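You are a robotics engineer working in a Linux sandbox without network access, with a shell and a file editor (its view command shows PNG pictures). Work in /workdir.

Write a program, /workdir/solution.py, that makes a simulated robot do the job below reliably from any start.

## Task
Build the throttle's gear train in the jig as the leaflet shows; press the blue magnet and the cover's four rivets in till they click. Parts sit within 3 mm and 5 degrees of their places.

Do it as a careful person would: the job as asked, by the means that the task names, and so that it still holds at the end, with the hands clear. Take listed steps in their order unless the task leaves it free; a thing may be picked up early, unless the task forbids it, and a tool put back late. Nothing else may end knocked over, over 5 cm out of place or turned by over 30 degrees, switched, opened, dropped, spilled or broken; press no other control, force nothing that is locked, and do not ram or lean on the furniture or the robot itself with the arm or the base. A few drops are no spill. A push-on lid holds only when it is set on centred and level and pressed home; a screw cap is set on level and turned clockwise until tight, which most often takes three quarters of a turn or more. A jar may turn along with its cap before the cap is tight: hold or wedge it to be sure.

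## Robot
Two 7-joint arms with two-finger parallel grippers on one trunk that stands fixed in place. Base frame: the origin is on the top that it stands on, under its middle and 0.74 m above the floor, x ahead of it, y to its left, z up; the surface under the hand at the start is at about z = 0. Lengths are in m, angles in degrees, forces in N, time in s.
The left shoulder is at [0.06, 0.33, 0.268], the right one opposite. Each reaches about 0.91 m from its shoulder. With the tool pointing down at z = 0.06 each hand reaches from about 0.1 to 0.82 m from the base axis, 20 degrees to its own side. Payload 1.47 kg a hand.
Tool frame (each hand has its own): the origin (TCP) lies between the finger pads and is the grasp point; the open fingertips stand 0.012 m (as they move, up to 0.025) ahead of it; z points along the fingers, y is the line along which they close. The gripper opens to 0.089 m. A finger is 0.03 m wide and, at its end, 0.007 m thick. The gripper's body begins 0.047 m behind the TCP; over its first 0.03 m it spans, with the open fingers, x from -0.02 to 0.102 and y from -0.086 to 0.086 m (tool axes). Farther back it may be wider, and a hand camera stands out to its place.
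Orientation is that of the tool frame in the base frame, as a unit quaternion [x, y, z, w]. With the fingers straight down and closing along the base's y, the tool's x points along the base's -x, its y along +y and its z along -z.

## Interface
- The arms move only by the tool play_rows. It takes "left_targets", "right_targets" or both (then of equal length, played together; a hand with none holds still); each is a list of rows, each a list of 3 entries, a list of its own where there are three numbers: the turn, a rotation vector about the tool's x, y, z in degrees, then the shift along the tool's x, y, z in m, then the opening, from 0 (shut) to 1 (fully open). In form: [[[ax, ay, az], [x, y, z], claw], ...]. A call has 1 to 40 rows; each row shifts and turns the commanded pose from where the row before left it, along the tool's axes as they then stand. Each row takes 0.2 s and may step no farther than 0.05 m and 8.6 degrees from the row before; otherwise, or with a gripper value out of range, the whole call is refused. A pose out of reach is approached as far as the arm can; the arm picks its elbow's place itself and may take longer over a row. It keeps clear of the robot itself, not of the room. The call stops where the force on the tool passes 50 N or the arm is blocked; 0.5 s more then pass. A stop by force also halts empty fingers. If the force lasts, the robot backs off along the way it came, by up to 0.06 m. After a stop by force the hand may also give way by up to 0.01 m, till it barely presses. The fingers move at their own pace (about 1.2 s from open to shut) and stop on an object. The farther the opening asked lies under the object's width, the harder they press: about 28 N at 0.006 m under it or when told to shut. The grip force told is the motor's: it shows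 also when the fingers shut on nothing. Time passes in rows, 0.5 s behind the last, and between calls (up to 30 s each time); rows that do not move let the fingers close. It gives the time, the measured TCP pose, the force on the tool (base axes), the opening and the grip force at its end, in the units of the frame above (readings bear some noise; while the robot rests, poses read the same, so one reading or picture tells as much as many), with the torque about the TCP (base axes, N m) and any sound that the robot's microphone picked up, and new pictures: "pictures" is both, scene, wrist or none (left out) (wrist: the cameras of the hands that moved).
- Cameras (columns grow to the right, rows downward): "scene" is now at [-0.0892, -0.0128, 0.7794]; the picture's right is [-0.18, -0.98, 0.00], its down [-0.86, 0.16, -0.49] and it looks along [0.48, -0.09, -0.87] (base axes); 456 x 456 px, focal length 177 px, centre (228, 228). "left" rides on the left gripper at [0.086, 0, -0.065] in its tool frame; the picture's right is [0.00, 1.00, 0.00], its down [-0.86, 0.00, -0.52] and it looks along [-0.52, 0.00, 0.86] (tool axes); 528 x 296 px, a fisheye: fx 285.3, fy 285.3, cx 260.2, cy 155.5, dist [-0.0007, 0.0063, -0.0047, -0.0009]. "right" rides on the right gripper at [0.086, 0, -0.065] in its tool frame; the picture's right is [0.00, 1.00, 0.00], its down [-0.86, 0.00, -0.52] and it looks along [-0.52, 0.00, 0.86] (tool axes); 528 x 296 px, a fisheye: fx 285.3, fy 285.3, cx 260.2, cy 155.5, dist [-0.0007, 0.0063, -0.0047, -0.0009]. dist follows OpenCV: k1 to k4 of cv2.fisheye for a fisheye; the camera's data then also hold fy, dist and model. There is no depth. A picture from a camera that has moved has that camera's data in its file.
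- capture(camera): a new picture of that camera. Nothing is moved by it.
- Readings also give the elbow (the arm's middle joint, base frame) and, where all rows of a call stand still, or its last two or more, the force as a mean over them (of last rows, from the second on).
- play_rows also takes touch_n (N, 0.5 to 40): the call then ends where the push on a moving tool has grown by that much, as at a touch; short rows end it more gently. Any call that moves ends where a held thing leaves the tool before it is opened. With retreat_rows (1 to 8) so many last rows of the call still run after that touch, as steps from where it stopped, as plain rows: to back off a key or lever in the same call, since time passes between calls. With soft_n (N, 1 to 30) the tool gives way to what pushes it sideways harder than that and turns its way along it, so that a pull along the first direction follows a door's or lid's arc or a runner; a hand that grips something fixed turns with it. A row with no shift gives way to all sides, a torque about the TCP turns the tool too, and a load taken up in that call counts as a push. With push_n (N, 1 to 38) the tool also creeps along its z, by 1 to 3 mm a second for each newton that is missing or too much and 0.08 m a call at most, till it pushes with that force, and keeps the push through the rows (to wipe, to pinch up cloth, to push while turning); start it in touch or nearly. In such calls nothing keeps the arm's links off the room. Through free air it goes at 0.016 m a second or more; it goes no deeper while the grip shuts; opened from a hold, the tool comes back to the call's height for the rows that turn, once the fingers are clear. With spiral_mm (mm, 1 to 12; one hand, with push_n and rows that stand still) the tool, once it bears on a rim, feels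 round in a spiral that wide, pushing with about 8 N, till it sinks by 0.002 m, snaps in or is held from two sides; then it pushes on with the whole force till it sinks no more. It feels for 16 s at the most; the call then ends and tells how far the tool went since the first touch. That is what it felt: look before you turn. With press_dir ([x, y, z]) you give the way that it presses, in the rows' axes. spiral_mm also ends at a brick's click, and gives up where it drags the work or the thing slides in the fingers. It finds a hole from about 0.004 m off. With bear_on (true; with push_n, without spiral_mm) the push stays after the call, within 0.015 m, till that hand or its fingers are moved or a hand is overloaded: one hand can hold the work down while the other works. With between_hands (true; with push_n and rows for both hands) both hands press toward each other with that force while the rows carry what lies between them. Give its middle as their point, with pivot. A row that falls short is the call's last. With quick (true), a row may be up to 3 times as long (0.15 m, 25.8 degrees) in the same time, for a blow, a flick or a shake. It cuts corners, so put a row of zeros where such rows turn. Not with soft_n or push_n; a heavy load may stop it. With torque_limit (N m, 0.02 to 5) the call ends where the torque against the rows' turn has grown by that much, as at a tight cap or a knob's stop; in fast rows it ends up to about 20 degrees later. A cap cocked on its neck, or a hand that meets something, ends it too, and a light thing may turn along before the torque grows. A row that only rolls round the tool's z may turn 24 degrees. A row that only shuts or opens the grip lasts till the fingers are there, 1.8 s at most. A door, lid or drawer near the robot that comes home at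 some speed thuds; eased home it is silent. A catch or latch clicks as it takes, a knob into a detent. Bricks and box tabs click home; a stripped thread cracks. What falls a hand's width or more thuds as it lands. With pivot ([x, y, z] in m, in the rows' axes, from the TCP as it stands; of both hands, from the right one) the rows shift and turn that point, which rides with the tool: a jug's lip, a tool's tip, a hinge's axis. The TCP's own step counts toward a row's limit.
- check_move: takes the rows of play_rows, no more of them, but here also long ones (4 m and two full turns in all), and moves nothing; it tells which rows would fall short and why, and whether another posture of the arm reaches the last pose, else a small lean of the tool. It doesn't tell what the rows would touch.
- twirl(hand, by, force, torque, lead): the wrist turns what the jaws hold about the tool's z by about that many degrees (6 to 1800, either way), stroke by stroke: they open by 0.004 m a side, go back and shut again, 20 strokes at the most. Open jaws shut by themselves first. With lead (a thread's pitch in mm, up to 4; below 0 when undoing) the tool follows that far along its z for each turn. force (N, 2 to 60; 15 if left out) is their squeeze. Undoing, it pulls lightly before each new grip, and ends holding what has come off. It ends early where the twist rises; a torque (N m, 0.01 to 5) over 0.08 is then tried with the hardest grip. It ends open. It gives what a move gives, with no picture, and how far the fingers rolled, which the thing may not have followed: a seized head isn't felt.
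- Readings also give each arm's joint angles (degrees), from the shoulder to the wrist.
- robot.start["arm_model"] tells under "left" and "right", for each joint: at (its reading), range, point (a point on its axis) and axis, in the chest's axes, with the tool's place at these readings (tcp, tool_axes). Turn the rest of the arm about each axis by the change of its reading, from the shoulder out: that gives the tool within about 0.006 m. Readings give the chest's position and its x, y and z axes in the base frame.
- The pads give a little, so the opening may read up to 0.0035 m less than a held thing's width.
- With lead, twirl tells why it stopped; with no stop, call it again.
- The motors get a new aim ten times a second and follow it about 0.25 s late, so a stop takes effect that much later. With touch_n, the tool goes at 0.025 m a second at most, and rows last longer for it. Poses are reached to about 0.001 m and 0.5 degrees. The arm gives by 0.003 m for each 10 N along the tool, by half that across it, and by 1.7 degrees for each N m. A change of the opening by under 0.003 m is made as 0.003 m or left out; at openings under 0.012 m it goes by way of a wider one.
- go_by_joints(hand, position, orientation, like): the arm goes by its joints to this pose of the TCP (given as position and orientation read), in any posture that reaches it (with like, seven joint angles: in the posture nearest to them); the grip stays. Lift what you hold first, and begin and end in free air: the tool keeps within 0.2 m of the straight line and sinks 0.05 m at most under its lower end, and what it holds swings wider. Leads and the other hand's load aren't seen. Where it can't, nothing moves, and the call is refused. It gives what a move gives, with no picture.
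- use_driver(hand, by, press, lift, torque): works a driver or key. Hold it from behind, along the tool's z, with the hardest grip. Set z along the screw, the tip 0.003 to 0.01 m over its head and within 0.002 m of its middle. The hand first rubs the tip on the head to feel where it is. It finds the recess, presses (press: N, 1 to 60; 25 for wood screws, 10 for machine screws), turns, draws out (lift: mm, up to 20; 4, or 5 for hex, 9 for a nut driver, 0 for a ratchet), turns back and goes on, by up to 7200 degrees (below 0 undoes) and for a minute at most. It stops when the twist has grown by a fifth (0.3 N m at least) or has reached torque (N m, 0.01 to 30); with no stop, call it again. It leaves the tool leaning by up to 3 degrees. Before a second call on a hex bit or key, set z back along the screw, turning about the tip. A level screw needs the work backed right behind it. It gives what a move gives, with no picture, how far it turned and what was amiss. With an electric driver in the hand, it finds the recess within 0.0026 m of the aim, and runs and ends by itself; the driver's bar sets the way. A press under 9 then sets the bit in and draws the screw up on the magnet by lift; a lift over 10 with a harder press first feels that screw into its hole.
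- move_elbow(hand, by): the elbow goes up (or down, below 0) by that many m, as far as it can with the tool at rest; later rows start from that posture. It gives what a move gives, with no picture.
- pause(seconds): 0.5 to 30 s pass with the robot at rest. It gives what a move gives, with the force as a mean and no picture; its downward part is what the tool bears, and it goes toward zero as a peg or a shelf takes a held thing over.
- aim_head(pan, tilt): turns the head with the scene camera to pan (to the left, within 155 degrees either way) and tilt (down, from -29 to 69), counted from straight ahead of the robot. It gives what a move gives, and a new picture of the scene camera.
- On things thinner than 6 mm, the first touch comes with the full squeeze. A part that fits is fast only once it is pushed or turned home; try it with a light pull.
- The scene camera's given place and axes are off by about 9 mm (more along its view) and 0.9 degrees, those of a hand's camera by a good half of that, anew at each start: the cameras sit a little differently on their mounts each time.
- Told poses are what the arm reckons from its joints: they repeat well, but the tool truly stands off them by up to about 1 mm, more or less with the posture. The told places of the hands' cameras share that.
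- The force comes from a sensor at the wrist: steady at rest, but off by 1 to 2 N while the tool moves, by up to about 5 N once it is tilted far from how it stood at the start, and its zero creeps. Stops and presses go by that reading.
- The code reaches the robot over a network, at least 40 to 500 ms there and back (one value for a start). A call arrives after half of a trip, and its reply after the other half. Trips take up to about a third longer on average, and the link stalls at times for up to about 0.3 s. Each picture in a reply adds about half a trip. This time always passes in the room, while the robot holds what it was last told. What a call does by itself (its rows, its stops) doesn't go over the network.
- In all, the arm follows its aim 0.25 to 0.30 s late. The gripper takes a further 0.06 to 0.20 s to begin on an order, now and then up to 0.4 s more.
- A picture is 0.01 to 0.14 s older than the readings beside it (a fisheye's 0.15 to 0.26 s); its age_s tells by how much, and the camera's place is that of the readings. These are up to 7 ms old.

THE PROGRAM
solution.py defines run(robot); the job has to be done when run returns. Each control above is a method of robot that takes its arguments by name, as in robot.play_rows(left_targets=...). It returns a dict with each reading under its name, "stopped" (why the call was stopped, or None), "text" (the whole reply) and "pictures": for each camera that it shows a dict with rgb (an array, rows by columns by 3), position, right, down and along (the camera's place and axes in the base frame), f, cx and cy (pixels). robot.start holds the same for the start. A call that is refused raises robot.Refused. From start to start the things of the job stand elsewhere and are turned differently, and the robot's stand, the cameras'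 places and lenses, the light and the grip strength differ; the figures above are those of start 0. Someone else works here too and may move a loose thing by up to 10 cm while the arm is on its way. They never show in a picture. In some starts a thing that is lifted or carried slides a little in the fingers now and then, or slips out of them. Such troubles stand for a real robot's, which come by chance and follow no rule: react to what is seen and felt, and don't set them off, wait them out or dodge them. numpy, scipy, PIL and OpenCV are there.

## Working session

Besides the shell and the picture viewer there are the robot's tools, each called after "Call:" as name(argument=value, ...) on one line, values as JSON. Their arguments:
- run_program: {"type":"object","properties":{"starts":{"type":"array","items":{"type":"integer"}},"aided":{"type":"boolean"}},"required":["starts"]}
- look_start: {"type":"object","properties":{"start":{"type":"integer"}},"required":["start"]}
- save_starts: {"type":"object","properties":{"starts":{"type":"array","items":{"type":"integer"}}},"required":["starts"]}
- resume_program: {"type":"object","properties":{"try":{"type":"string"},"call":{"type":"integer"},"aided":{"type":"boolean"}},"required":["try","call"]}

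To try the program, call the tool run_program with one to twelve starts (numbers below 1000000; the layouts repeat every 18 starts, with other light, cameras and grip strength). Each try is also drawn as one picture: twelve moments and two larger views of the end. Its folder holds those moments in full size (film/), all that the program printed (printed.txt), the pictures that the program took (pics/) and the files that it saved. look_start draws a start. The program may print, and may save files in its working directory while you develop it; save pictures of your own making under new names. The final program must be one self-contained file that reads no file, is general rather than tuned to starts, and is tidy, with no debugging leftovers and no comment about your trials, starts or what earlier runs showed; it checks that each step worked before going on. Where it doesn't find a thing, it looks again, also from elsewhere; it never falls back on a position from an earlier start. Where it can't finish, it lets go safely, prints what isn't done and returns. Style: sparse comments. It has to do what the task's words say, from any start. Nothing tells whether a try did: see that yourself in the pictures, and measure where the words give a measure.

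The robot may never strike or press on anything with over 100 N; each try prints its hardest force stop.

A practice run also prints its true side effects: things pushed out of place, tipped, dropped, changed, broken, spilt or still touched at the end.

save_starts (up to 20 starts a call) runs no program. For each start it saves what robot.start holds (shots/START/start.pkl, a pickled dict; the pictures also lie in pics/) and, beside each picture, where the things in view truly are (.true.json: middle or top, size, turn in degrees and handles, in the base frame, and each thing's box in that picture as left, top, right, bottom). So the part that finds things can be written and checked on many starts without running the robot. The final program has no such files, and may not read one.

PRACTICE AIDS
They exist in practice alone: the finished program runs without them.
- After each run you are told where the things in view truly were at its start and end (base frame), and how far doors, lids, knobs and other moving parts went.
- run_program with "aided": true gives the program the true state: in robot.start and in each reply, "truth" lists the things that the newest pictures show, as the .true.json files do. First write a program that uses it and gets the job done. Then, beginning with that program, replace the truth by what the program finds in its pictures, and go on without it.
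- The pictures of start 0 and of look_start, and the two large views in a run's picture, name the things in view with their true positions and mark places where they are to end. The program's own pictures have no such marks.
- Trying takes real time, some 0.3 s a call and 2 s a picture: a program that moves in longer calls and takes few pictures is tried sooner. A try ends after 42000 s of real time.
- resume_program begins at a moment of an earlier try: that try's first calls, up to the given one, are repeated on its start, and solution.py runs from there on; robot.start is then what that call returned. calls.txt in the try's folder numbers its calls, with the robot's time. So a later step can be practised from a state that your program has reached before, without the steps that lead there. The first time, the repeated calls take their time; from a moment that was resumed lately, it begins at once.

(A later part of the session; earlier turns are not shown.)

```bash
cd /workdir && cat src/d_parts.py src/e_vision.py
```

```text
# ---------------------------------------------------------------- the loose parts

# Round parts from the foot up, as they stand when fitted: (z0, z1, radius, colour) in mm.
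PROFILES = {
    'motor': [(0, 2, 14.5, 'grey'), (2, 7, 14.5, 'black'), (7, 50, 14.5, 'grey'), (50, 64, 5.5, 'brass')],
    'axle': [(0, 46, 3, 'grey')],
    'spring': [(0, 12, 15.3, 'brass')],
    'gear': [(0, 7.5, 28, 'orange'), (7.5, 16, 9.7, 'orange')],
    'magnet': [(0, 13, 9.8, 'blue')],
    'idler': [(0, 12, 6.9, 'white'), (12, 18.3, 20, 'white'), (18.3, 27, 7.2, 'white')],
    'rivet': [(0, 16, 2.9, 'red'), (16, 26, 7, 'red')],
}
BORES = {'spring': (12.9, 12.9), 'gear': (4, 4), 'magnet': (4, 6.5), 'idler': (3.4, 3.4)}
# Tilts at which a round part can lie on the bench, the usual one first.
RESTS = {'motor': (0, 90, 180), 'axle': (90, 0), 'spring': (0, 90), 'gear': (0, 180, 155), 'magnet': (0, 180, 90),
         'idler': (0, 42, 180, 147), 'rivet': (90, 76, 110, 180)}
PLAIN = ('white', 'grey', 'black')
EAR_TOP, COVER_TOP, PLUG_TOP, PLUG_Y = 25.5, 47, 69, 26
COVER = (egg(0, COVER_TOP, 36, 27) + [prism(0, PLUG_Y, COVER_TOP, PLUG_TOP, 9.5, 17)]
         + [prism(0, y, 22, EAR_TOP, abs(x), 0, 8.2) for x, y in POSTS[:2]])
HOLDER = [prism(40, 312.6, 0, 20, 25, 50), prism(40, 312.6, 0, 3, 25, 67)] + [prism(40, y, 3, 6, r=4) for y in (254, 371)]
RACK = [prism(-80, -202, 0, 20, 20, 78), prism(-80, -202, 0, 3, 20, 94)] + [prism(-80, y, 3, 6, r=4) for y in (-115, -289)]
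AXLE_STAND = mm(40, 347.6, 6)
# Where each part goes, and the height of its foot as it first meets the jig, as it is let go and when it is home.
SEATS = {'motor': ([(0, MOTOR_Y)], FLOOR, 44, 42), 'axle': ([(0, AXLE_Y)], BOSS_TOP, 72, 72),
         'spring': ([(0, 0)], SHAFT_TOP, 78, 78), 'gear': ([(0, 0)], SHAFT_TOP, 90, 90),
         'magnet': ([(0, 0)], SHAFT_TOP, 107, 106), 'idler': ([(0, AXLE_Y)], 118, 86, 86),
         'cover': ([(0, 0)], 119, 78, 78), 'rivet': (POSTS, 103.5, 97.5, 89)}
LEAFLET_SLOPE = Pose(mm(-94, 0, 0), turn([0, 1, 0], 29.3))
LEAFLET = placed(LEAFLET_SLOPE, [prism(38, y, 0, 303, 40, 43) for y in range(-172, 173, 86)])
BENCH = (-400, 430, -620, 690)


def circle(x, y, z, r, n=20):
    return ring(mm(x, y, z), r * MM / np.cos(np.pi / n) ** 0.6, n)[0]


def oblong(x, y, z, hx, hy):
    return mm(*[(x + i * hx, y + j * hy, z) for i in (-1, 1) for j in (-1, 1)])


class Part:
    """A part of round profile; its frame lies in the middle of its foot."""

    pose = grasp = last_seen = None
    fitted = racked = dropped = False

    def __init__(self, name):
        self.name, self.profile, self.failures = name, PROFILES[name], []
        self.height = self.profile[-1][1]
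        self.middle = mm(0, 0, self.height / 2)
        self.colours = list(dict.fromkeys(section[3] for section in reversed(self.profile)))
        self.shape = [prism(0, 0, z0, z1, r=r) for z0, z1, r, _ in self.profile]
        self.rims = [(circle(0, 0, z0, r), circle(0, 0, z1, r)) for z0, z1, r, _ in self.profile]

    def lose(self, near):
        self.pose = self.grasp = None
        self.last_seen, self.racked = near, False

    def prisms(self):
        return placed(self.pose, self.shape)

    def outline(self):
        return np.vstack([rim for pair in self.rims for rim in pair])

    def lowest(self, pose):
        sine = np.hypot(*pose.axis[:2])
        return pose.p[2] + MM * min(z * pose.axis[2] - r * sine for z0, z1, r, _ in self.profile for z in (z0, z1))

    def rests(self):
        poses = [Pose(R=turn(UP, yaw) @ turn([0, 1, 0], tilt)) for tilt in RESTS[self.name]
                 for yaw in (range(0, 360, 24) if tilt % 180 else [0])]
        return [pose.moved(-UP * self.lowest(pose)) for pose in poses]

    def usual(self, pose):
        return abs(angle(pose.axis, UP) - RESTS[self.name][0]) < 3

    def faces(self, eye, up):
        """Convex patches (points, colour, amount) as seen from the eye, the hindmost first."""
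        level, out = eye[2] / MM, []
        outward, sight = unit(self.rims[0][0] * [1, 1, 0]), unit(eye - self.middle)
        lit = (outward @ sight > 0) & ((2 * (outward @ sight)[:, None] * outward - sight) @ up > -0.25)
        for (z0, z1, _, colour), rims in sorted(zip(self.profile, self.rims),
                                                key=lambda s: -abs(level - (s[0][0] + s[0][1]) / 2)):
            out.append((np.vstack(rims), colour, {'grey': 0.35, 'white': 0.4}.get(colour, 1)))
            if colour in PLAIN and lit.sum() > 1:
                out.append((np.vstack([rim[lit] for rim in rims]), colour, 1))
            if not z0 < level < z1:
                out.append((rims[int(level > z0)], colour, 1))
        if self.name in BORES and not 0 < level < self.height:
            ends = [circle(0, 0, z, r) for z, r in zip((0, self.height), BORES[self.name])]
            out.append((np.vstack(ends), 'through', 0) if self.name == 'spring' else (ends[int(level > 0)], None, 0))
        return out


class Cover(Part):
    """Its frame lies over the shaft, level with its lower edge."""

    def __init__(self):
        self.name, self.profile, self.colours, self.failures = 'cover', None, ['black', 'white'], []
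        self.height, self.middle, self.shape = PLUG_TOP, mm(0, PLUG_Y, 30), COVER
        self.rims = [np.vstack([circle(0, y, z, r, 32) for z in (0, COVER_TOP) for y, r in ((0, 36), (MOTOR_Y, 27))]),
                     np.vstack([oblong(0, PLUG_Y, z, 9.5, 17) for z in (COVER_TOP, PLUG_TOP)])]
        self.ears = [np.vstack([circle(f * x, y, z, 8.2, 14) for f in (0.6, 1) for z in (22, EAR_TOP)]) for x, y in POSTS]

    def outline(self):
        return np.vstack([self.rims[0][::2], self.rims[1]] + [ear[28::2] for ear in self.ears])

    def lowest(self, pose):
        return (pose @ self.outline())[:, 2].min()

    def rests(self):
        return [flat(0, 0, yaw) for yaw in range(0, 360, 15)]

    def usual(self, pose):
        return True

    def faces(self, eye, up):
        holes = [np.vstack([circle(x, y, z, 3.6, 12) for z in (22, EAR_TOP)]) for x, y in POSTS]
        return ([(ear, 'black', 1) for ear in self.ears] + [(hole, 'through', 0) for hole in holes]
                + [(self.rims[0], 'black', 1), (oblong(0, -13.9, COVER_TOP, 9.5, 14.4), 'white', 0.85),
                   (self.rims[1], 'black', 1)])


class Holder(Part):
    """The block that the axle stands in; its frame is the jig's."""

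    def __init__(self):
        self.colours, self.middle = ['grey'], mm(40, 325, 15)

    def outline(self):
        return np.vstack([oblong(40, 312.6, 3, 25, 67), oblong(40, 312.6, 20, 25, 50)])

    def lowest(self, pose):
        return pose.p[2]

    def faces(self, eye, up):
        def level(z):
            return np.vstack([circle(40 + x, 312.6 + y, z, 3, 8) for x in (-22, 22) for y in np.linspace(-47, 47, 5)])

        flange = np.vstack([oblong(40, 312.6, 3, 22, y) for y in (20, 45, 67)])
        return [(flange, 'grey', 1), (np.vstack([level(0), level(20)]), 'grey', 0.4), (level(20), 'grey', 1)]
# ---------------------------------------------------------------- seeing the parts

def ramp(x, middle, span):
    return np.clip(0.5 + (x - middle) / span, 0, 1).astype(np.float32)


def shades(view):
    """For each colour of the job, how much each pixel shows it; the mat sets the white balance."""
    if view.shades is None:
        r, g, b = view.rgb.astype(np.float32).transpose(2, 0, 1)
        mat = (b > 1.3 * r) & (g > 1.1 * r) & (b > g) & (b < 1.7 * g) & (g > 25)
        gain = [48, 76, 96] / np.median(view.rgb[mat], 0) if mat.mean() > 0.03 else 1
        colour = cv2.GaussianBlur((view.rgb * gain).astype(np.float32), (0, 0), 0.6)
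        r, g, b = colour.transpose(2, 0, 1)
        warmth = (r - b) / (r + b + 20)
        core = cv2.GaussianBlur(colour * np.maximum(r - b, 0.1)[..., None] ** 2, (0, 0), 1.3)
        hue = (core[..., 1] - core[..., 2]) / np.maximum(core[..., 0] - core[..., 2], 1e-6)
        neutral = ramp(warmth, -0.15, 0.16) * (1 - ramp(warmth, 0.15, 0.15))
        view.shades = {
            'red': ramp(warmth, 0.25, 0.4) * (hue < 0.13),
            'orange': ramp(warmth, 0.3, 0.4) * ramp(r, 60, 40) * (hue >= 0.13) * (hue < 0.54),
            'brass': ramp((r + g - 2 * b) / (r + g + 2 * b + 60), 0.11, 0.12) * ramp(b, 115, -30) * (hue >= 0.54),
            'blue': ramp((b - 1.2 * g - 0.3 * r) / (b + 25), 0.1, 0.22),
            'white': ramp(np.minimum(r, b), 105, 70) * neutral,
            'grey': neutral * ramp(g, 40, 24),
            'black': ramp(75 - b - 1.5 * np.abs(b - r), 5, 36),
            'mat': 1 - ramp(warmth, -0.13, 0.14),
        }
    return view.shades


def fill(image, uv, value, scale=1):
    corners = np.rint(((np.clip(uv, -3000, 3000) + 0.5) * scale - 0.5) * 16).astype(np.int32)
    cv2.fillConvexPoly(image, cv2.convexHull(corners), value, cv2.LINE_8, 4)


def silhouette(view, prisms, grow=0.0):
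    """The pixels that the prisms cover."""
    mask = np.zeros(view.grey.shape, np.uint8)
    around = np.round(ring((0, 0, 0), 1, 16)[1], 9)
    for frame, size in prisms:
        rim = np.sign(around) * size[:3] + around * (size[3] + grow)
        points = frame @ np.vstack([rim + UP * f * (size[2] + grow) for f in np.linspace(-1, 1, 5)])
        ahead = unit(points - view.eye) @ view.told.axis > 0.05
        if ahead.sum() > 2:
            fill(mask, view.project(points[ahead]), 1)
    return mask > 0


def finger_mask(view):
    near = silhouette(view, placed(view.tool, finger_prisms(view.width)), 3 * MM)
    dark = cv2.dilate((shades(view)['black'] > 0.5).astype(np.uint8), np.ones((3, 3))) > 0
    return near & dark


class Sighting:
    """The piece of a picture around a part, to be compared with drawings of that part."""

    def __init__(self, view, part, pose, solids, margin=8 * MM):
        self.view, self.part = view, part
        outline = pose @ part.outline()
        uv = view.project(outline)
        self.pixel = norm(outline.mean(0) - view.eye) / view.focal[0]
        self.low = np.clip(uv.min(0) - margin / self.pixel - 3, 0, view.size - 4).astype(int)
        high = np.clip(uv.max(0) + margin / self.pixel + 4, self.low + 4, view.size).astype(int)
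        box = np.s_[self.low[1]:high[1], self.low[0]:high[0]]
        self.seen = np.dstack([shades(view)[colour][box] for colour in part.colours])
        probes = 0.85 * outline + 0.15 * outline.mean(0)
        middle = unit(outline.mean(0) - view.eye)
        solids = [(frame, size) for frame, size in solids
                  if norm(np.cross(frame.p - view.eye, middle)) < norm(size[:3]) + size[3] + 0.12]
        front = [solid for solid in solids if hidden([solid], view.eye, probes[::3]).any()]
        weight = 1.0 - (silhouette(view, front, MM) | finger_mask(view))[box]
        behind = silhouette(view, solids, 1.5 * MM)[box]
        self.weight = np.dstack([weight * (1 - 0.8 * behind * (colour in PLAIN)) for colour in part.colours])
        self.weight = self.weight.astype(np.float32)
        self.scale = 4 if weight.size < 6000 else 3 if weight.size < 20000 else 2
        self.share = float(view.inside(uv).mean() * self.mean(self.weight[..., :1], self.draw(pose).max(2, keepdims=True)))

    @staticmethod
    def mean(values, weights):
        return (values * weights).sum() / (weights.sum() + 1e-6)

    def draw(self, pose):
        h, w, n = self.seen.shape
        image = np.zeros((h * self.scale, w * self.scale, n), np.uint8)
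        faces = self.part.faces(pose.inv() @ self.view.eye, pose.R[2])
        uv = self.view.project(pose @ np.vstack([face[0] for face in faces])) - self.low
        for (_, colour, amount), corners in zip(faces, np.split(uv, np.cumsum([len(face[0]) for face in faces]))):
            if colour == 'through':
                ends = [cv2.convexHull(end.astype(np.float32)) for end in np.split(corners, 2)]
                area, corners = cv2.intersectConvexConvex(*ends)
                if area <= 0:
                    continue
            fill(image, corners.reshape(-1, 2), [255 * amount * (c == colour) for c in self.part.colours], self.scale)
        return cv2.resize(image, (w, h), interpolation=cv2.INTER_AREA).reshape(h, w, n) / np.float32(255)

    def residual(self, pose, blur):
        stride = max(1, int(blur * 1.3))
        return cv2.GaussianBlur((self.draw(pose) - self.seen) * self.weight, (0, 0), blur)[::stride, ::stride].ravel()

    def likeness(self, pose):
        """Overlap and total of drawing and picture near the part."""
        drawn = cv2.GaussianBlur(self.draw(pose), (0, 0), 0.8).reshape(self.seen.shape)
        near = cv2.dilate((drawn.max(2) > 0.1).astype(np.uint8), np.ones((3, 3)), iterations=int(3 * MM / self.pixel) + 1)
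        w = self.weight ** 2 * near[..., None]
        return np.array([2 * (w * drawn * self.seen).sum(), (w * (drawn ** 2 + self.seen ** 2)).sum() + 4])

    def slide(self, pose, reach):
        """The pose shifted along the bench to where it matches best, and that match."""
        drawn, w = self.draw(pose), self.weight ** 2
        k = int(reach / self.pixel) + 1

        def correlate(a, b):
            return cv2.matchTemplate(cv2.copyMakeBorder(a, k, k, k, k, cv2.BORDER_CONSTANT), b, cv2.TM_CCORR)

        score = 2 * correlate(w * self.seen, drawn) - correlate(w, drawn ** 2)
        row, column = np.unravel_index(score.argmax(), score.shape)
        middle = pose @ self.part.middle
        shift = self.view.on_level(self.view.project(middle) + [column - k, row - k], middle[2]) - middle
        return float(score.max()), pose.moved(shift)


def likeness(sightings, pose):
    overlap, total = sum(s.likeness(pose) for s in sightings)
    return overlap / total


def fit(sightings, vary, spreads, blurs=(2.0, 0.9)):
    """The best pose of the family vary(x), where x is in mm or degrees and expected within spreads."""
    x, prior = np.zeros(len(spreads)), 1 / np.array(spreads, float)
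    for blur in blurs:
        def residual(x):
            pose = vary(x)
            return np.concatenate([s.residual(pose, blur) for s in sightings] + [x * prior])

        r = residual(x)
        for _ in range(7):
            J = np.stack([(residual(x + d) - residual(x - d)) / 0.8 for d in 0.4 * np.eye(len(x))], 1)
            step = np.linalg.solve(J.T @ J, -J.T @ r)
            trials = [(residual(x + f * step), x + f * step) for f in (2.2, 1, 0.4)]
            better, moved = min(trials, key=lambda trial: trial[0] @ trial[0])
            if better @ better >= r @ r:
                break
            r, x, change = better, moved, np.abs(moved - x).max()
            if change < 0.05 * blur:
                break
    return vary(x)


def contour(part, pose, eye, screens=()):
    """Points on the visible edges of a round part and the edges' directions, in the part's frame."""
    local = pose.inv() @ eye
    points, along, outward = [], [], []
    for z0, z1, r, _ in part.profile:
        for z in (z0, z1):
            rim, out = ring(mm(0, 0, z), r * MM, int(10 + 3 * r))
            points, along, outward = points + [rim], along + [np.cross(UP, out)], outward + [out]
        spread = np.degrees(np.arccos(min(1, r * MM / norm(local[:2]))))
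        z = np.arange(z0 + 1, z1, 2.5)[:, None] * MM * UP
        for side in (-spread, spread):
            out = turn(UP, heading(local) + side)[:, 0] + 0 * z
            points, along, outward = points + [z + r * MM * out], along + [UP + 0 * z], outward + [out]
    points, along, outward = (np.vstack(v) for v in (points, along, outward))
    clear = ~hidden(placed(pose, part.shape) + list(screens), eye, pose @ (points + 0.3 * MM * outward), 0.6 * MM)
    return points[clear], along[clear]


def sharpness(view, points, along):
    """How clearly the picture shows an edge through each point in its direction, from 0 to 1."""
    if view.slopes is None:
        image = np.log(cv2.GaussianBlur(view.rgb.astype(np.float32), (0, 0), 0.7) + 15)
        x, y = (cv2.Sobel(image, -1, *order, ksize=1) / 2 for order in ((1, 0), (0, 1)))
        view.slopes = np.dstack([(a * b).sum(2) for a, b in ((x, x), (x, y), (y, y))])
    uv = view.project(points)
    u, v = np.moveaxis(unit(view.project(points + 1e-4 * along) - uv), -1, 0)
    xx, xy, yy = (ndi.map_coordinates(view.slopes[..., k], [uv[..., 1], uv[..., 0]], order=1) for k in range(3))
    across = np.sqrt(np.maximum(xx * v * v - 2 * xy * u * v + yy * u * u, 0))
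    lengthwise = np.sqrt(np.maximum(xx + yy - across ** 2, 0))
    return np.maximum(across - lengthwise, 0) / (across + 0.12)


def nudged(part, pose, x, y, yaw=0.0, tilt=0.0, lift=0.0):
    """The pose shifted, turned and tipped about the part's middle, at the same height over the bench."""
    across = np.cross(UP, pose.axis) if abs(pose.axis[2]) < 0.999 else pose.R[:, 1]
    new = pose.turned(turn(UP, yaw) @ turn(across, tilt), pose @ part.middle)
    return new.moved(mm(x, y, lift) + UP * (part.lowest(pose) - part.lowest(new)))


def shifted(part, pose, x):
    return pose.turned(Rot.from_rotvec(x[3:], degrees=True).as_matrix(), pose @ part.middle).moved(x[:3] * MM)


def locate(part, views, spot, solids, reach=0.012):
    """Fits the part to the pictures near a spot; gives the likeness and the pose."""
    guesses = [pose.moved((spot - pose @ part.middle) * [1, 1, 0]) for pose in part.rests()]
    sightings = [Sighting(view, part, guesses[0], solids, reach + 0.5 * norm(part.middle)) for view in views]
    first = max(sightings, key=lambda s: s.share / s.pixel)
    if first.share < 0.1:
        return 0.0, guesses[0]
    eyes = [view.eye - spot for view, s in zip(views, sightings) if s.share > 0.3]
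    stereo = any(angle(a, b) > 18 for a in eyes for b in eyes)
    starts = []
    for _, pose in sorted((first.slide(pose, reach) for pose in guesses), key=lambda pair: -pair[0]):
        alike = [p for p in starts if abs(p.axis[2] - pose.axis[2]) < 0.01]
        if len(alike) < 2 and all(p.angle_to(pose) > 60 for p in alike):
            starts.append(pose)
    rests = [fit(sightings, lambda x: nudged(part, pose, *x), [30, 30, 60], (2.0,)) for pose in starts]
    rests.sort(key=lambda pose: (1 - likeness(sightings, pose)) * (0.75 if part.usual(pose) else 1))
    sightings = [Sighting(view, part, rests[0], solids) for view in views]
    best = fit(sightings, lambda x: nudged(part, rests[0], *x), [30, 30, 60], (0.9,))
    score = likeness(sightings, best)
    if score > 0.4 and stereo:
        bar = (1 - score) * (0.65 if part.usual(best) else 1)
        for pose in rests[:1 if score > 0.96 or not part.profile else 5]:
            free = fit(sightings, lambda x: shifted(part, pose, x), [30] * 6)
            odd = part.lowest(free) > 2.5 * MM or angle(free.axis, best.axis) > 7
            if odd and part.lowest(free) > -2 * MM and 1 - likeness(sightings, free) < bar:
                best, score = free, likeness(sightings, free)
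                bar = 1 - score
    return score, best
```

```bash
cd /workdir && cat src/f_survey.py src/g_grips.py
```

```text
# ---------------------------------------------------------------- finding the parts

SURVEY = [(-130, 290), (90, 330), (100, 60), (-140, -20), (70, -270), (-130, -280)]
WIDER = [(-20, 450), (-20, -450), (-250, 130), (-250, -130), (150, -100), (-20, 170), (-20, -130),
         (220, 400), (220, -400), (-250, 450), (-250, -450)]
# The colour that gives a part away, the height of that patch and its area, in mm.
SIGNS = {'motor': ('brass', 58, 110), 'axle': ('grey', 3, 200), 'spring': ('brass', 6, 350),
         'gear': ('orange', 8, 2400), 'magnet': ('blue', 7, 250), 'idler': ('white', 16, 1200),
         'cover': ('black', 35, 7500), 'rivet': ('red', 7, 240)}


def find_leaflet(cell):
    """The leaflet's stand, by its lower edge and its corners against the mat."""
    maps = [(view, (1 - 2 * shades(view)['mat']) * ~finger_mask(view) * ~silhouette(view, cell.fixtures['jig']))
            for view in cell.views]
    terms = []
    for length in (0.012, 0.06, 0.13):
        for ys, weight in ((np.arange(-200, 201, 10), 1), ([-205, -195, 195, 205], 0.5), ([-230, -220, 220, 230], -0.5)):
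            terms.append((maps, LEAFLET_SLOPE @ np.array([[0, y * MM, length] for y in ys]), weight))
    terms.append((maps, mm(*[(x, y, 0) for x in (-100, -108) for y in range(-200, 201, 10)]), -1.5))
    score, pose = match(terms, cell.jig @ flat(0.28, 0), (0.12, 0.25), 0.005, range(-24, 25, 2))
    if score < 4:
        raise Trouble('the leaflet was not found')
    return pose


def on_bench(cell, point):
    x, y, _ = (cell.jig.inv() @ point) / MM
    return BENCH[0] < x < BENCH[1] and BENCH[2] < y < BENCH[3] and point[0] > -0.03


def patches(cell, view, part):
    """Where the part's colour shows and no known thing accounts for it."""
    colour, height, area = SIGNS[part.name]
    mask = shades(view)[colour] > (0.3 if colour == 'brass' else 0.5)
    kin = [p for other in cell.parts if other.pose is not None and other is not part
           and (colour in other.colours or colour in PLAIN) for p in other.prisms()]
    if colour in PLAIN:
        kin += MAST + cell.bases() + cell.fixtures['jig'] + cell.fixtures['racks'] + cell.fixtures['leaflet']
    mask &= ~silhouette(view, kin, 3 * MM) & ~finger_mask(view)
    joined = cv2.dilate(mask.astype(np.uint8), np.ones((3, 3)), iterations=2 * (colour == 'brass'))
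    n, labels, stats, centres = cv2.connectedComponentsWithStats(joined)
    sizes, out = np.bincount(labels[mask], minlength=n), []
    for size, uv in zip(sizes[1:], centres[1:]):
        point = view.on_level(uv, height * MM)
        ratio = size * (norm(point - view.eye) / view.focal[0] / MM) ** 2 / area
        if size > 5 and 0.15 < ratio < 3 and angle(view.eye - point, UP) < 58 and on_bench(cell, point):
            if not hidden(cell.fixtures['leaflet'], view.eye, point[None])[0]:
                out.append((point, min(ratio, 1 / ratio)))
    return out


def best_views(cell, views, spot, part, count=3):
    """The nearest pictures that show the spot well."""
    around, ranked = ring(spot, 0.01, 6)[0], []
    for view in views:
        if view.inside(view.project(spot), 12):
            seen = cell.sight(view, around, view.width, [part]).mean()
            if seen > 0.3:
                ranked.append((norm(view.eye - spot) * (2 - seen) * (1 + angle(view.eye - spot, UP) / 90), view))
    return [view for _, view in sorted(ranked, key=lambda pair: pair[0])[:count]]


def search(cell, part, views):
    """Looks for the part in pictures already taken."""
    groups = []
    for view in views:
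        for point, weight in patches(cell, view, part):
            group = next((g for g in groups if norm(g[0] - point) < 0.015 + 0.3 * norm(part.middle)), None)
            if group is None:
                groups.append([point, weight])
            else:
                group[:] = (group[0] * group[1] + point * weight) / (group[1] + weight), group[1] + weight
    found = []
    for spot, _ in sorted(groups, key=lambda g: -g[1])[:5]:
        good = best_views(cell, views, spot, part)
        if good:
            found.append(locate(part, good, spot, cell.solids([part]), 0.012 + 0.6 * norm(part.middle)))
            if found[-1][0] > 0.85:
                break
    score, pose = max(found, key=lambda pair: pair[0], default=(0, None))
    if score > 0.55:
        part.pose = pose
    return score > 0.55


def seek(cell, spots):
    """Looks at one spot after the other till every loose part is accounted for."""
    for spot in spots:
        missing = [part for part in cell.parts if part.pose is None and part.grasp is None]
        if not missing:
            break
        try:
            cell.look_at(spot, 0.38, (0, 15, 30), avoid=[view.eye for view in cell.views])
        except Trouble:
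            continue
        for part in missing:
            search(cell, part, cell.views)
    return all(part.pose is not None or part.grasp is not None for part in cell.parts)


def survey(cell):
    cell.fixtures['racks'] = placed(cell.jig, HOLDER + RACK)
    cell.parts = [Cover()] + [Part(name) for name in ['gear', 'idler', 'magnet', 'spring', 'motor', 'axle'] + 4 * ['rivet']]
    axle = cell.part('axle')
    axle.pose, axle.racked = cell.jig @ Pose(AXLE_STAND), True
    for x, y in SURVEY:
        try:
            cell.look_at(cell.jig @ mm(x, y, 0), 0.41, (0, 15))
        except Trouble as trouble:
            print('survey:', trouble)
    cell.fixtures['leaflet'] = placed(find_leaflet(cell), LEAFLET)
    for part in cell.parts:
        if part.pose is None:
            search(cell, part, cell.views)
    seek(cell, [cell.jig @ mm(x, y, 0) for x, y in WIDER + SURVEY])
    cell.unseen = []
# ---------------------------------------------------------------- choosing a grip

# Sections of a part's profile that the fingers may hold, with a cost for each.
HOLDS = {'motor': {2: 0}, 'axle': {0: 0}, 'spring': {0: 0}, 'gear': {1: 0, 0: 6}, 'magnet': {0: 0},
         'idler': {2: 0, 1: 6, 0: 6}, 'rivet': {1: 0, 0: 6}}
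# Tilts at which a part may be put down to be taken anew, the best first.
LAYS = {'motor': (0, 90), 'axle': (90,), 'spring': (0,), 'gear': (0, 25, 45), 'magnet': (0, 90),
        'idler': (0, 42), 'rivet': (90,), 'cover': (0,)}
SPINS = range(0, 360, 15)
HOVER = 0.045


class Grip:
    """The tool's pose in the part's frame, and the turns about the part's axis at which to try it."""

    def __init__(self, tool, width, cost, spins):
        self.tool, self.width, self.cost, self.spins = tool, width, cost, spins
        self.name = (round(width / MM), round(angle(tool.axis, -UP) / 15))


def levelled(pose):
    """The same pose of a round part, spun so that its y is level."""
    y = unit(np.cross(UP, pose.axis)) if abs(pose.axis[2]) < 0.9999 else pose.R[:, 1]
    return Pose(pose.p, np.array([np.cross(y, pose.axis), y, pose.axis]).T)


def side_grip(part, section, pitch, pose):
    """The best place for the pads on a section, clear of the part's wider sections and the bench."""
    z0, z1, radius, _ = part.profile[section]
    R, width = tool_axes(0, pitch), 2 * radius * MM
    z, across, depth = (v.ravel() for v in np.meshgrid(np.arange(z0 + 1, z1, 0.5), np.arange(-13, 13.1), (4, 7)))
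    tips = (np.outer(z, UP) - np.outer(across, R[:, 0]) + np.outer(depth, R[:, 2]))
    line = np.outer(np.arange(z0 + 0.25, z1, 0.5), UP)
    touch = []
    for error in (-1.3, 1.3):
        on_pad = (line + [error, 0, 0] - tips[:, None]) @ R
        touch.append(0.5 * ((np.abs(on_pad[..., 0]) < 14.5) & (on_pad[..., 2] < -0.3) & (on_pad[..., 2] > -30)).sum(1))
    touch = np.minimum(*touch)
    edge = np.array([(x, y * radius, -back) for x in np.linspace(-15, 15, 11) for y in (-1, 1) for back in (0, 8, 20)])
    points = (tips[:, None] + edge @ R.T) * MM
    broader = [solid for solid, other in zip(part.shape, part.profile) if other[2] > radius + 1]
    room = np.minimum(distance(broader, points), (pose @ points)[..., 2]).min(1)
    want = min(z1 - z0 - 1, 9 if part.name != 'axle' else 13)
    score = np.minimum(touch, want) + 0.12 * points[..., 2].min(1) / MM - 0.02 * np.abs(across)
    score += 0.6 * np.minimum(room / MM, 2)
    score[(room < 0.9 * MM) | (touch < 0.45 * want)] = -np.inf
    best = score.argmax()
    if np.isfinite(score[best]):
        return Pose(tips[best] * MM - R[:, 2] * tip_reach(width), R), width, 0.5 * max(0, want - touch[best])


def grips(part, lying):
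    """The ways to hold the part when it lies like that, the best first."""
    out = []
    if not part.profile:
        for yaw, width, cost in ((0, 34, 0.7), (90, 19, 0), (180, 34, 0.7), (270, 19, 0)):
            for pitch in (0, -15, 15, -30, 30):
                R = tool_axes(yaw, pitch)
                tool = Pose(mm(0, PLUG_Y, 54 + abs(pitch) / 7) - R[:, 2] * tip_reach(width * MM), R)
                out.append(Grip(tool, width * MM, cost + abs(pitch) / 9, [0]))
        return sorted(out, key=lambda grip: grip.cost)
    upright = abs(lying.axis[2]) > 0.985
    for section, cost in HOLDS[part.name].items():
        for pitch in range(-165, 181, 15):
            for side in (0,) if upright else (0, 180):
                pose = lying @ flat(0, 0, side)
                slant = angle(pose.R @ tool_axes(0, pitch)[:, 2], -UP)
                found = side_grip(part, section, pitch, pose) if slant < 78 else None
                if found:
                    spins = SPINS if upright else [side + k for k in (0, -20, 20, -45, 45, -70, 70)]
                    awkward = (slant / 50) ** 2 + (min(abs(pitch), 90) / 50) ** 2 + 1.2 * (pitch != 0)
                    out.append(Grip(*found[:2], cost + found[2] + awkward, spins))
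    if abs(lying.axis[2]) < 0.45:
        width = part.height * MM
        for side in (1, -1):
            R = Rot.align_vectors([side * UP, lying.R.T @ -UP], [[0, 1, 0], UP], [100, 1])[0].as_matrix()
            for across in (0, -11, 11):
                tip = part.middle + R @ mm(across, 0, min(5, max(s[2] for s in part.profile) - 1.5))
                out.append(Grip(Pose(tip - R[:, 2] * tip_reach(width), R), width, 14 + abs(across) / 10, [0]))
    return sorted(out, key=lambda grip: grip.cost)


def wider(width, margin):
    return min(max(width + 2 * margin * MM, 0.013), FULL_OPEN)


def stations(cell, part, tools, width, options, rises, costs, arms, without=(), least=1.2 * MM):
    """For each arm the best of these tool poses that it can come down to: (cost, index, posture, opening)."""
    keep, openings, extra = [], [], []
    left = [k for k, tool in enumerate(tools) if tool.axis[2] < -0.2]
    for k, opening in enumerate(options):
        room = np.full(len(left), 0.02)
        for rise, size in [(0, opening), (0, width + MM)] + [(rise, opening) for rise in rises]:
            free = np.flatnonzero(room > least)
            if len(free):
                poses = [tools[left[i]].moved(UP * rise) for i in free]
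                room[free] = np.minimum(room[free], cell.hand_room(poses, size, [part, *without]))
        for i, gap in zip(left, room):
            if gap > least:
                keep.append(i)
                openings.append(opening)
                extra.append(costs[i] + 0.6 * k + 3 * max(0, 1 - gap / (5 * MM)) ** 2)
        left = [i for i, gap in zip(left, room) if gap < 3 * MM]
    best = {}
    for arm in arms if keep else ():
        for cost, k, q in cell.ranked(arm, [tools[i] for i in keep], extra)[:4]:
            high, strain = arm.chain.solve([tools[keep[k]].moved(UP * rises[-1])], [q], 16)
            if np.isfinite(strain[0]) and cell.arm_room(arm, high, cell.parking(cell.other(arm)))[0] > 0:
                best[arm] = (cost + 0.3 * strain[0], keep[k], high[0], openings[k])
                break
    return best


class Plan:
    def __init__(self, cost, arm, grip, source, spin, posture, opening):
        self.cost, self.arm, self.grip, self.source = cost, arm, grip, source
        self.spin, self.posture, self.opening = spin, posture, opening


def plan_move(cell, part, sources, targets, rise, without=(), most=np.inf):
    """The best arm and grip to bring the part from a source to a target; both are (pose, cost)."""
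    best = None
    for grip in grips(part, sources[0][0]):
        if grip.cost > min(best.cost - 0.8 if best else np.inf, most):
            break
        options = [(pose, spin, cost) for pose, cost in sources for spin in grip.spins[:max(1, 24 // len(sources))]]
        tools = [pose @ flat(0, 0, spin) @ grip.tool for pose, spin, _ in options]
        costs = [8 * tool.R[2, 1] ** 2 + option[2] for tool, option in zip(tools, options)]
        picks = stations(cell, part, tools, grip.width, [wider(grip.width, 6), wider(grip.width, 2.5)], (0.012, 0.028, HOVER), costs,
                         cell.arms.values(), without)
        if picks:
            for arm, (cost, *_) in put_stations(cell, part, grip.tool, grip.width, targets, rise, picks, without).items():
                pick_cost, k, posture, opening = picks[arm]
                cost += grip.cost + pick_cost + 2 * part.failures.count((arm.hand, grip.name))
                if best is None or cost < best.cost:
                    best = Plan(cost, arm, grip, *options[k][:2], posture, opening)
    return best


def put_stations(cell, part, tool, width, targets, rise, arms, without=(), least=1.2 * MM):
    return stations(cell, part, [pose @ tool for pose, _ in targets], width, [wider(width, 2.5)], (rise / 3, rise),
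                    [cost for _, cost in targets], arms, without, least)


def free_places(cell, part, tilt, count=7):
    """Poses at that tilt on free spots of the bench, with costs that favour room and the middle."""
    spots = plane_grid(flat(0.33, 0, 0, 0.005), 0.18, 0.45, 0.03).reshape(-1, 3)
    spots = spots[[on_bench(cell, spot) for spot in spots]]
    room = np.minimum(*[distance(cell.solids([part]) + cell.bases(), spots + UP * z, reach=0.2) for z in (0, 0.06)])
    room -= np.linalg.norm(part.outline() - part.middle, axis=1).max()
    costs = 3 * np.maximum(0, 1 - room / 0.07) ** 2 + 100 * (room < 0.012) + (spots[:, 1] / 0.3) ** 2
    costs += (np.maximum(0, 0.22 - spots[:, 0]) / 0.08) ** 2
    out = []
    for _ in range(count):
        k = costs.argmin()
        for yaw in range(0, 360, 30):
            pose = Pose(R=turn(UP, yaw) @ turn([0, 1, 0], tilt))
            out.append((pose.moved((spots[k] - pose @ part.middle) * [1, 1, 0] - UP * part.lowest(pose)), costs[k]))
        costs = costs + 100 * (np.linalg.norm(spots - spots[k], axis=1) < 0.07)
    return [(pose, cost) for pose, cost in out if cost < 100]
```

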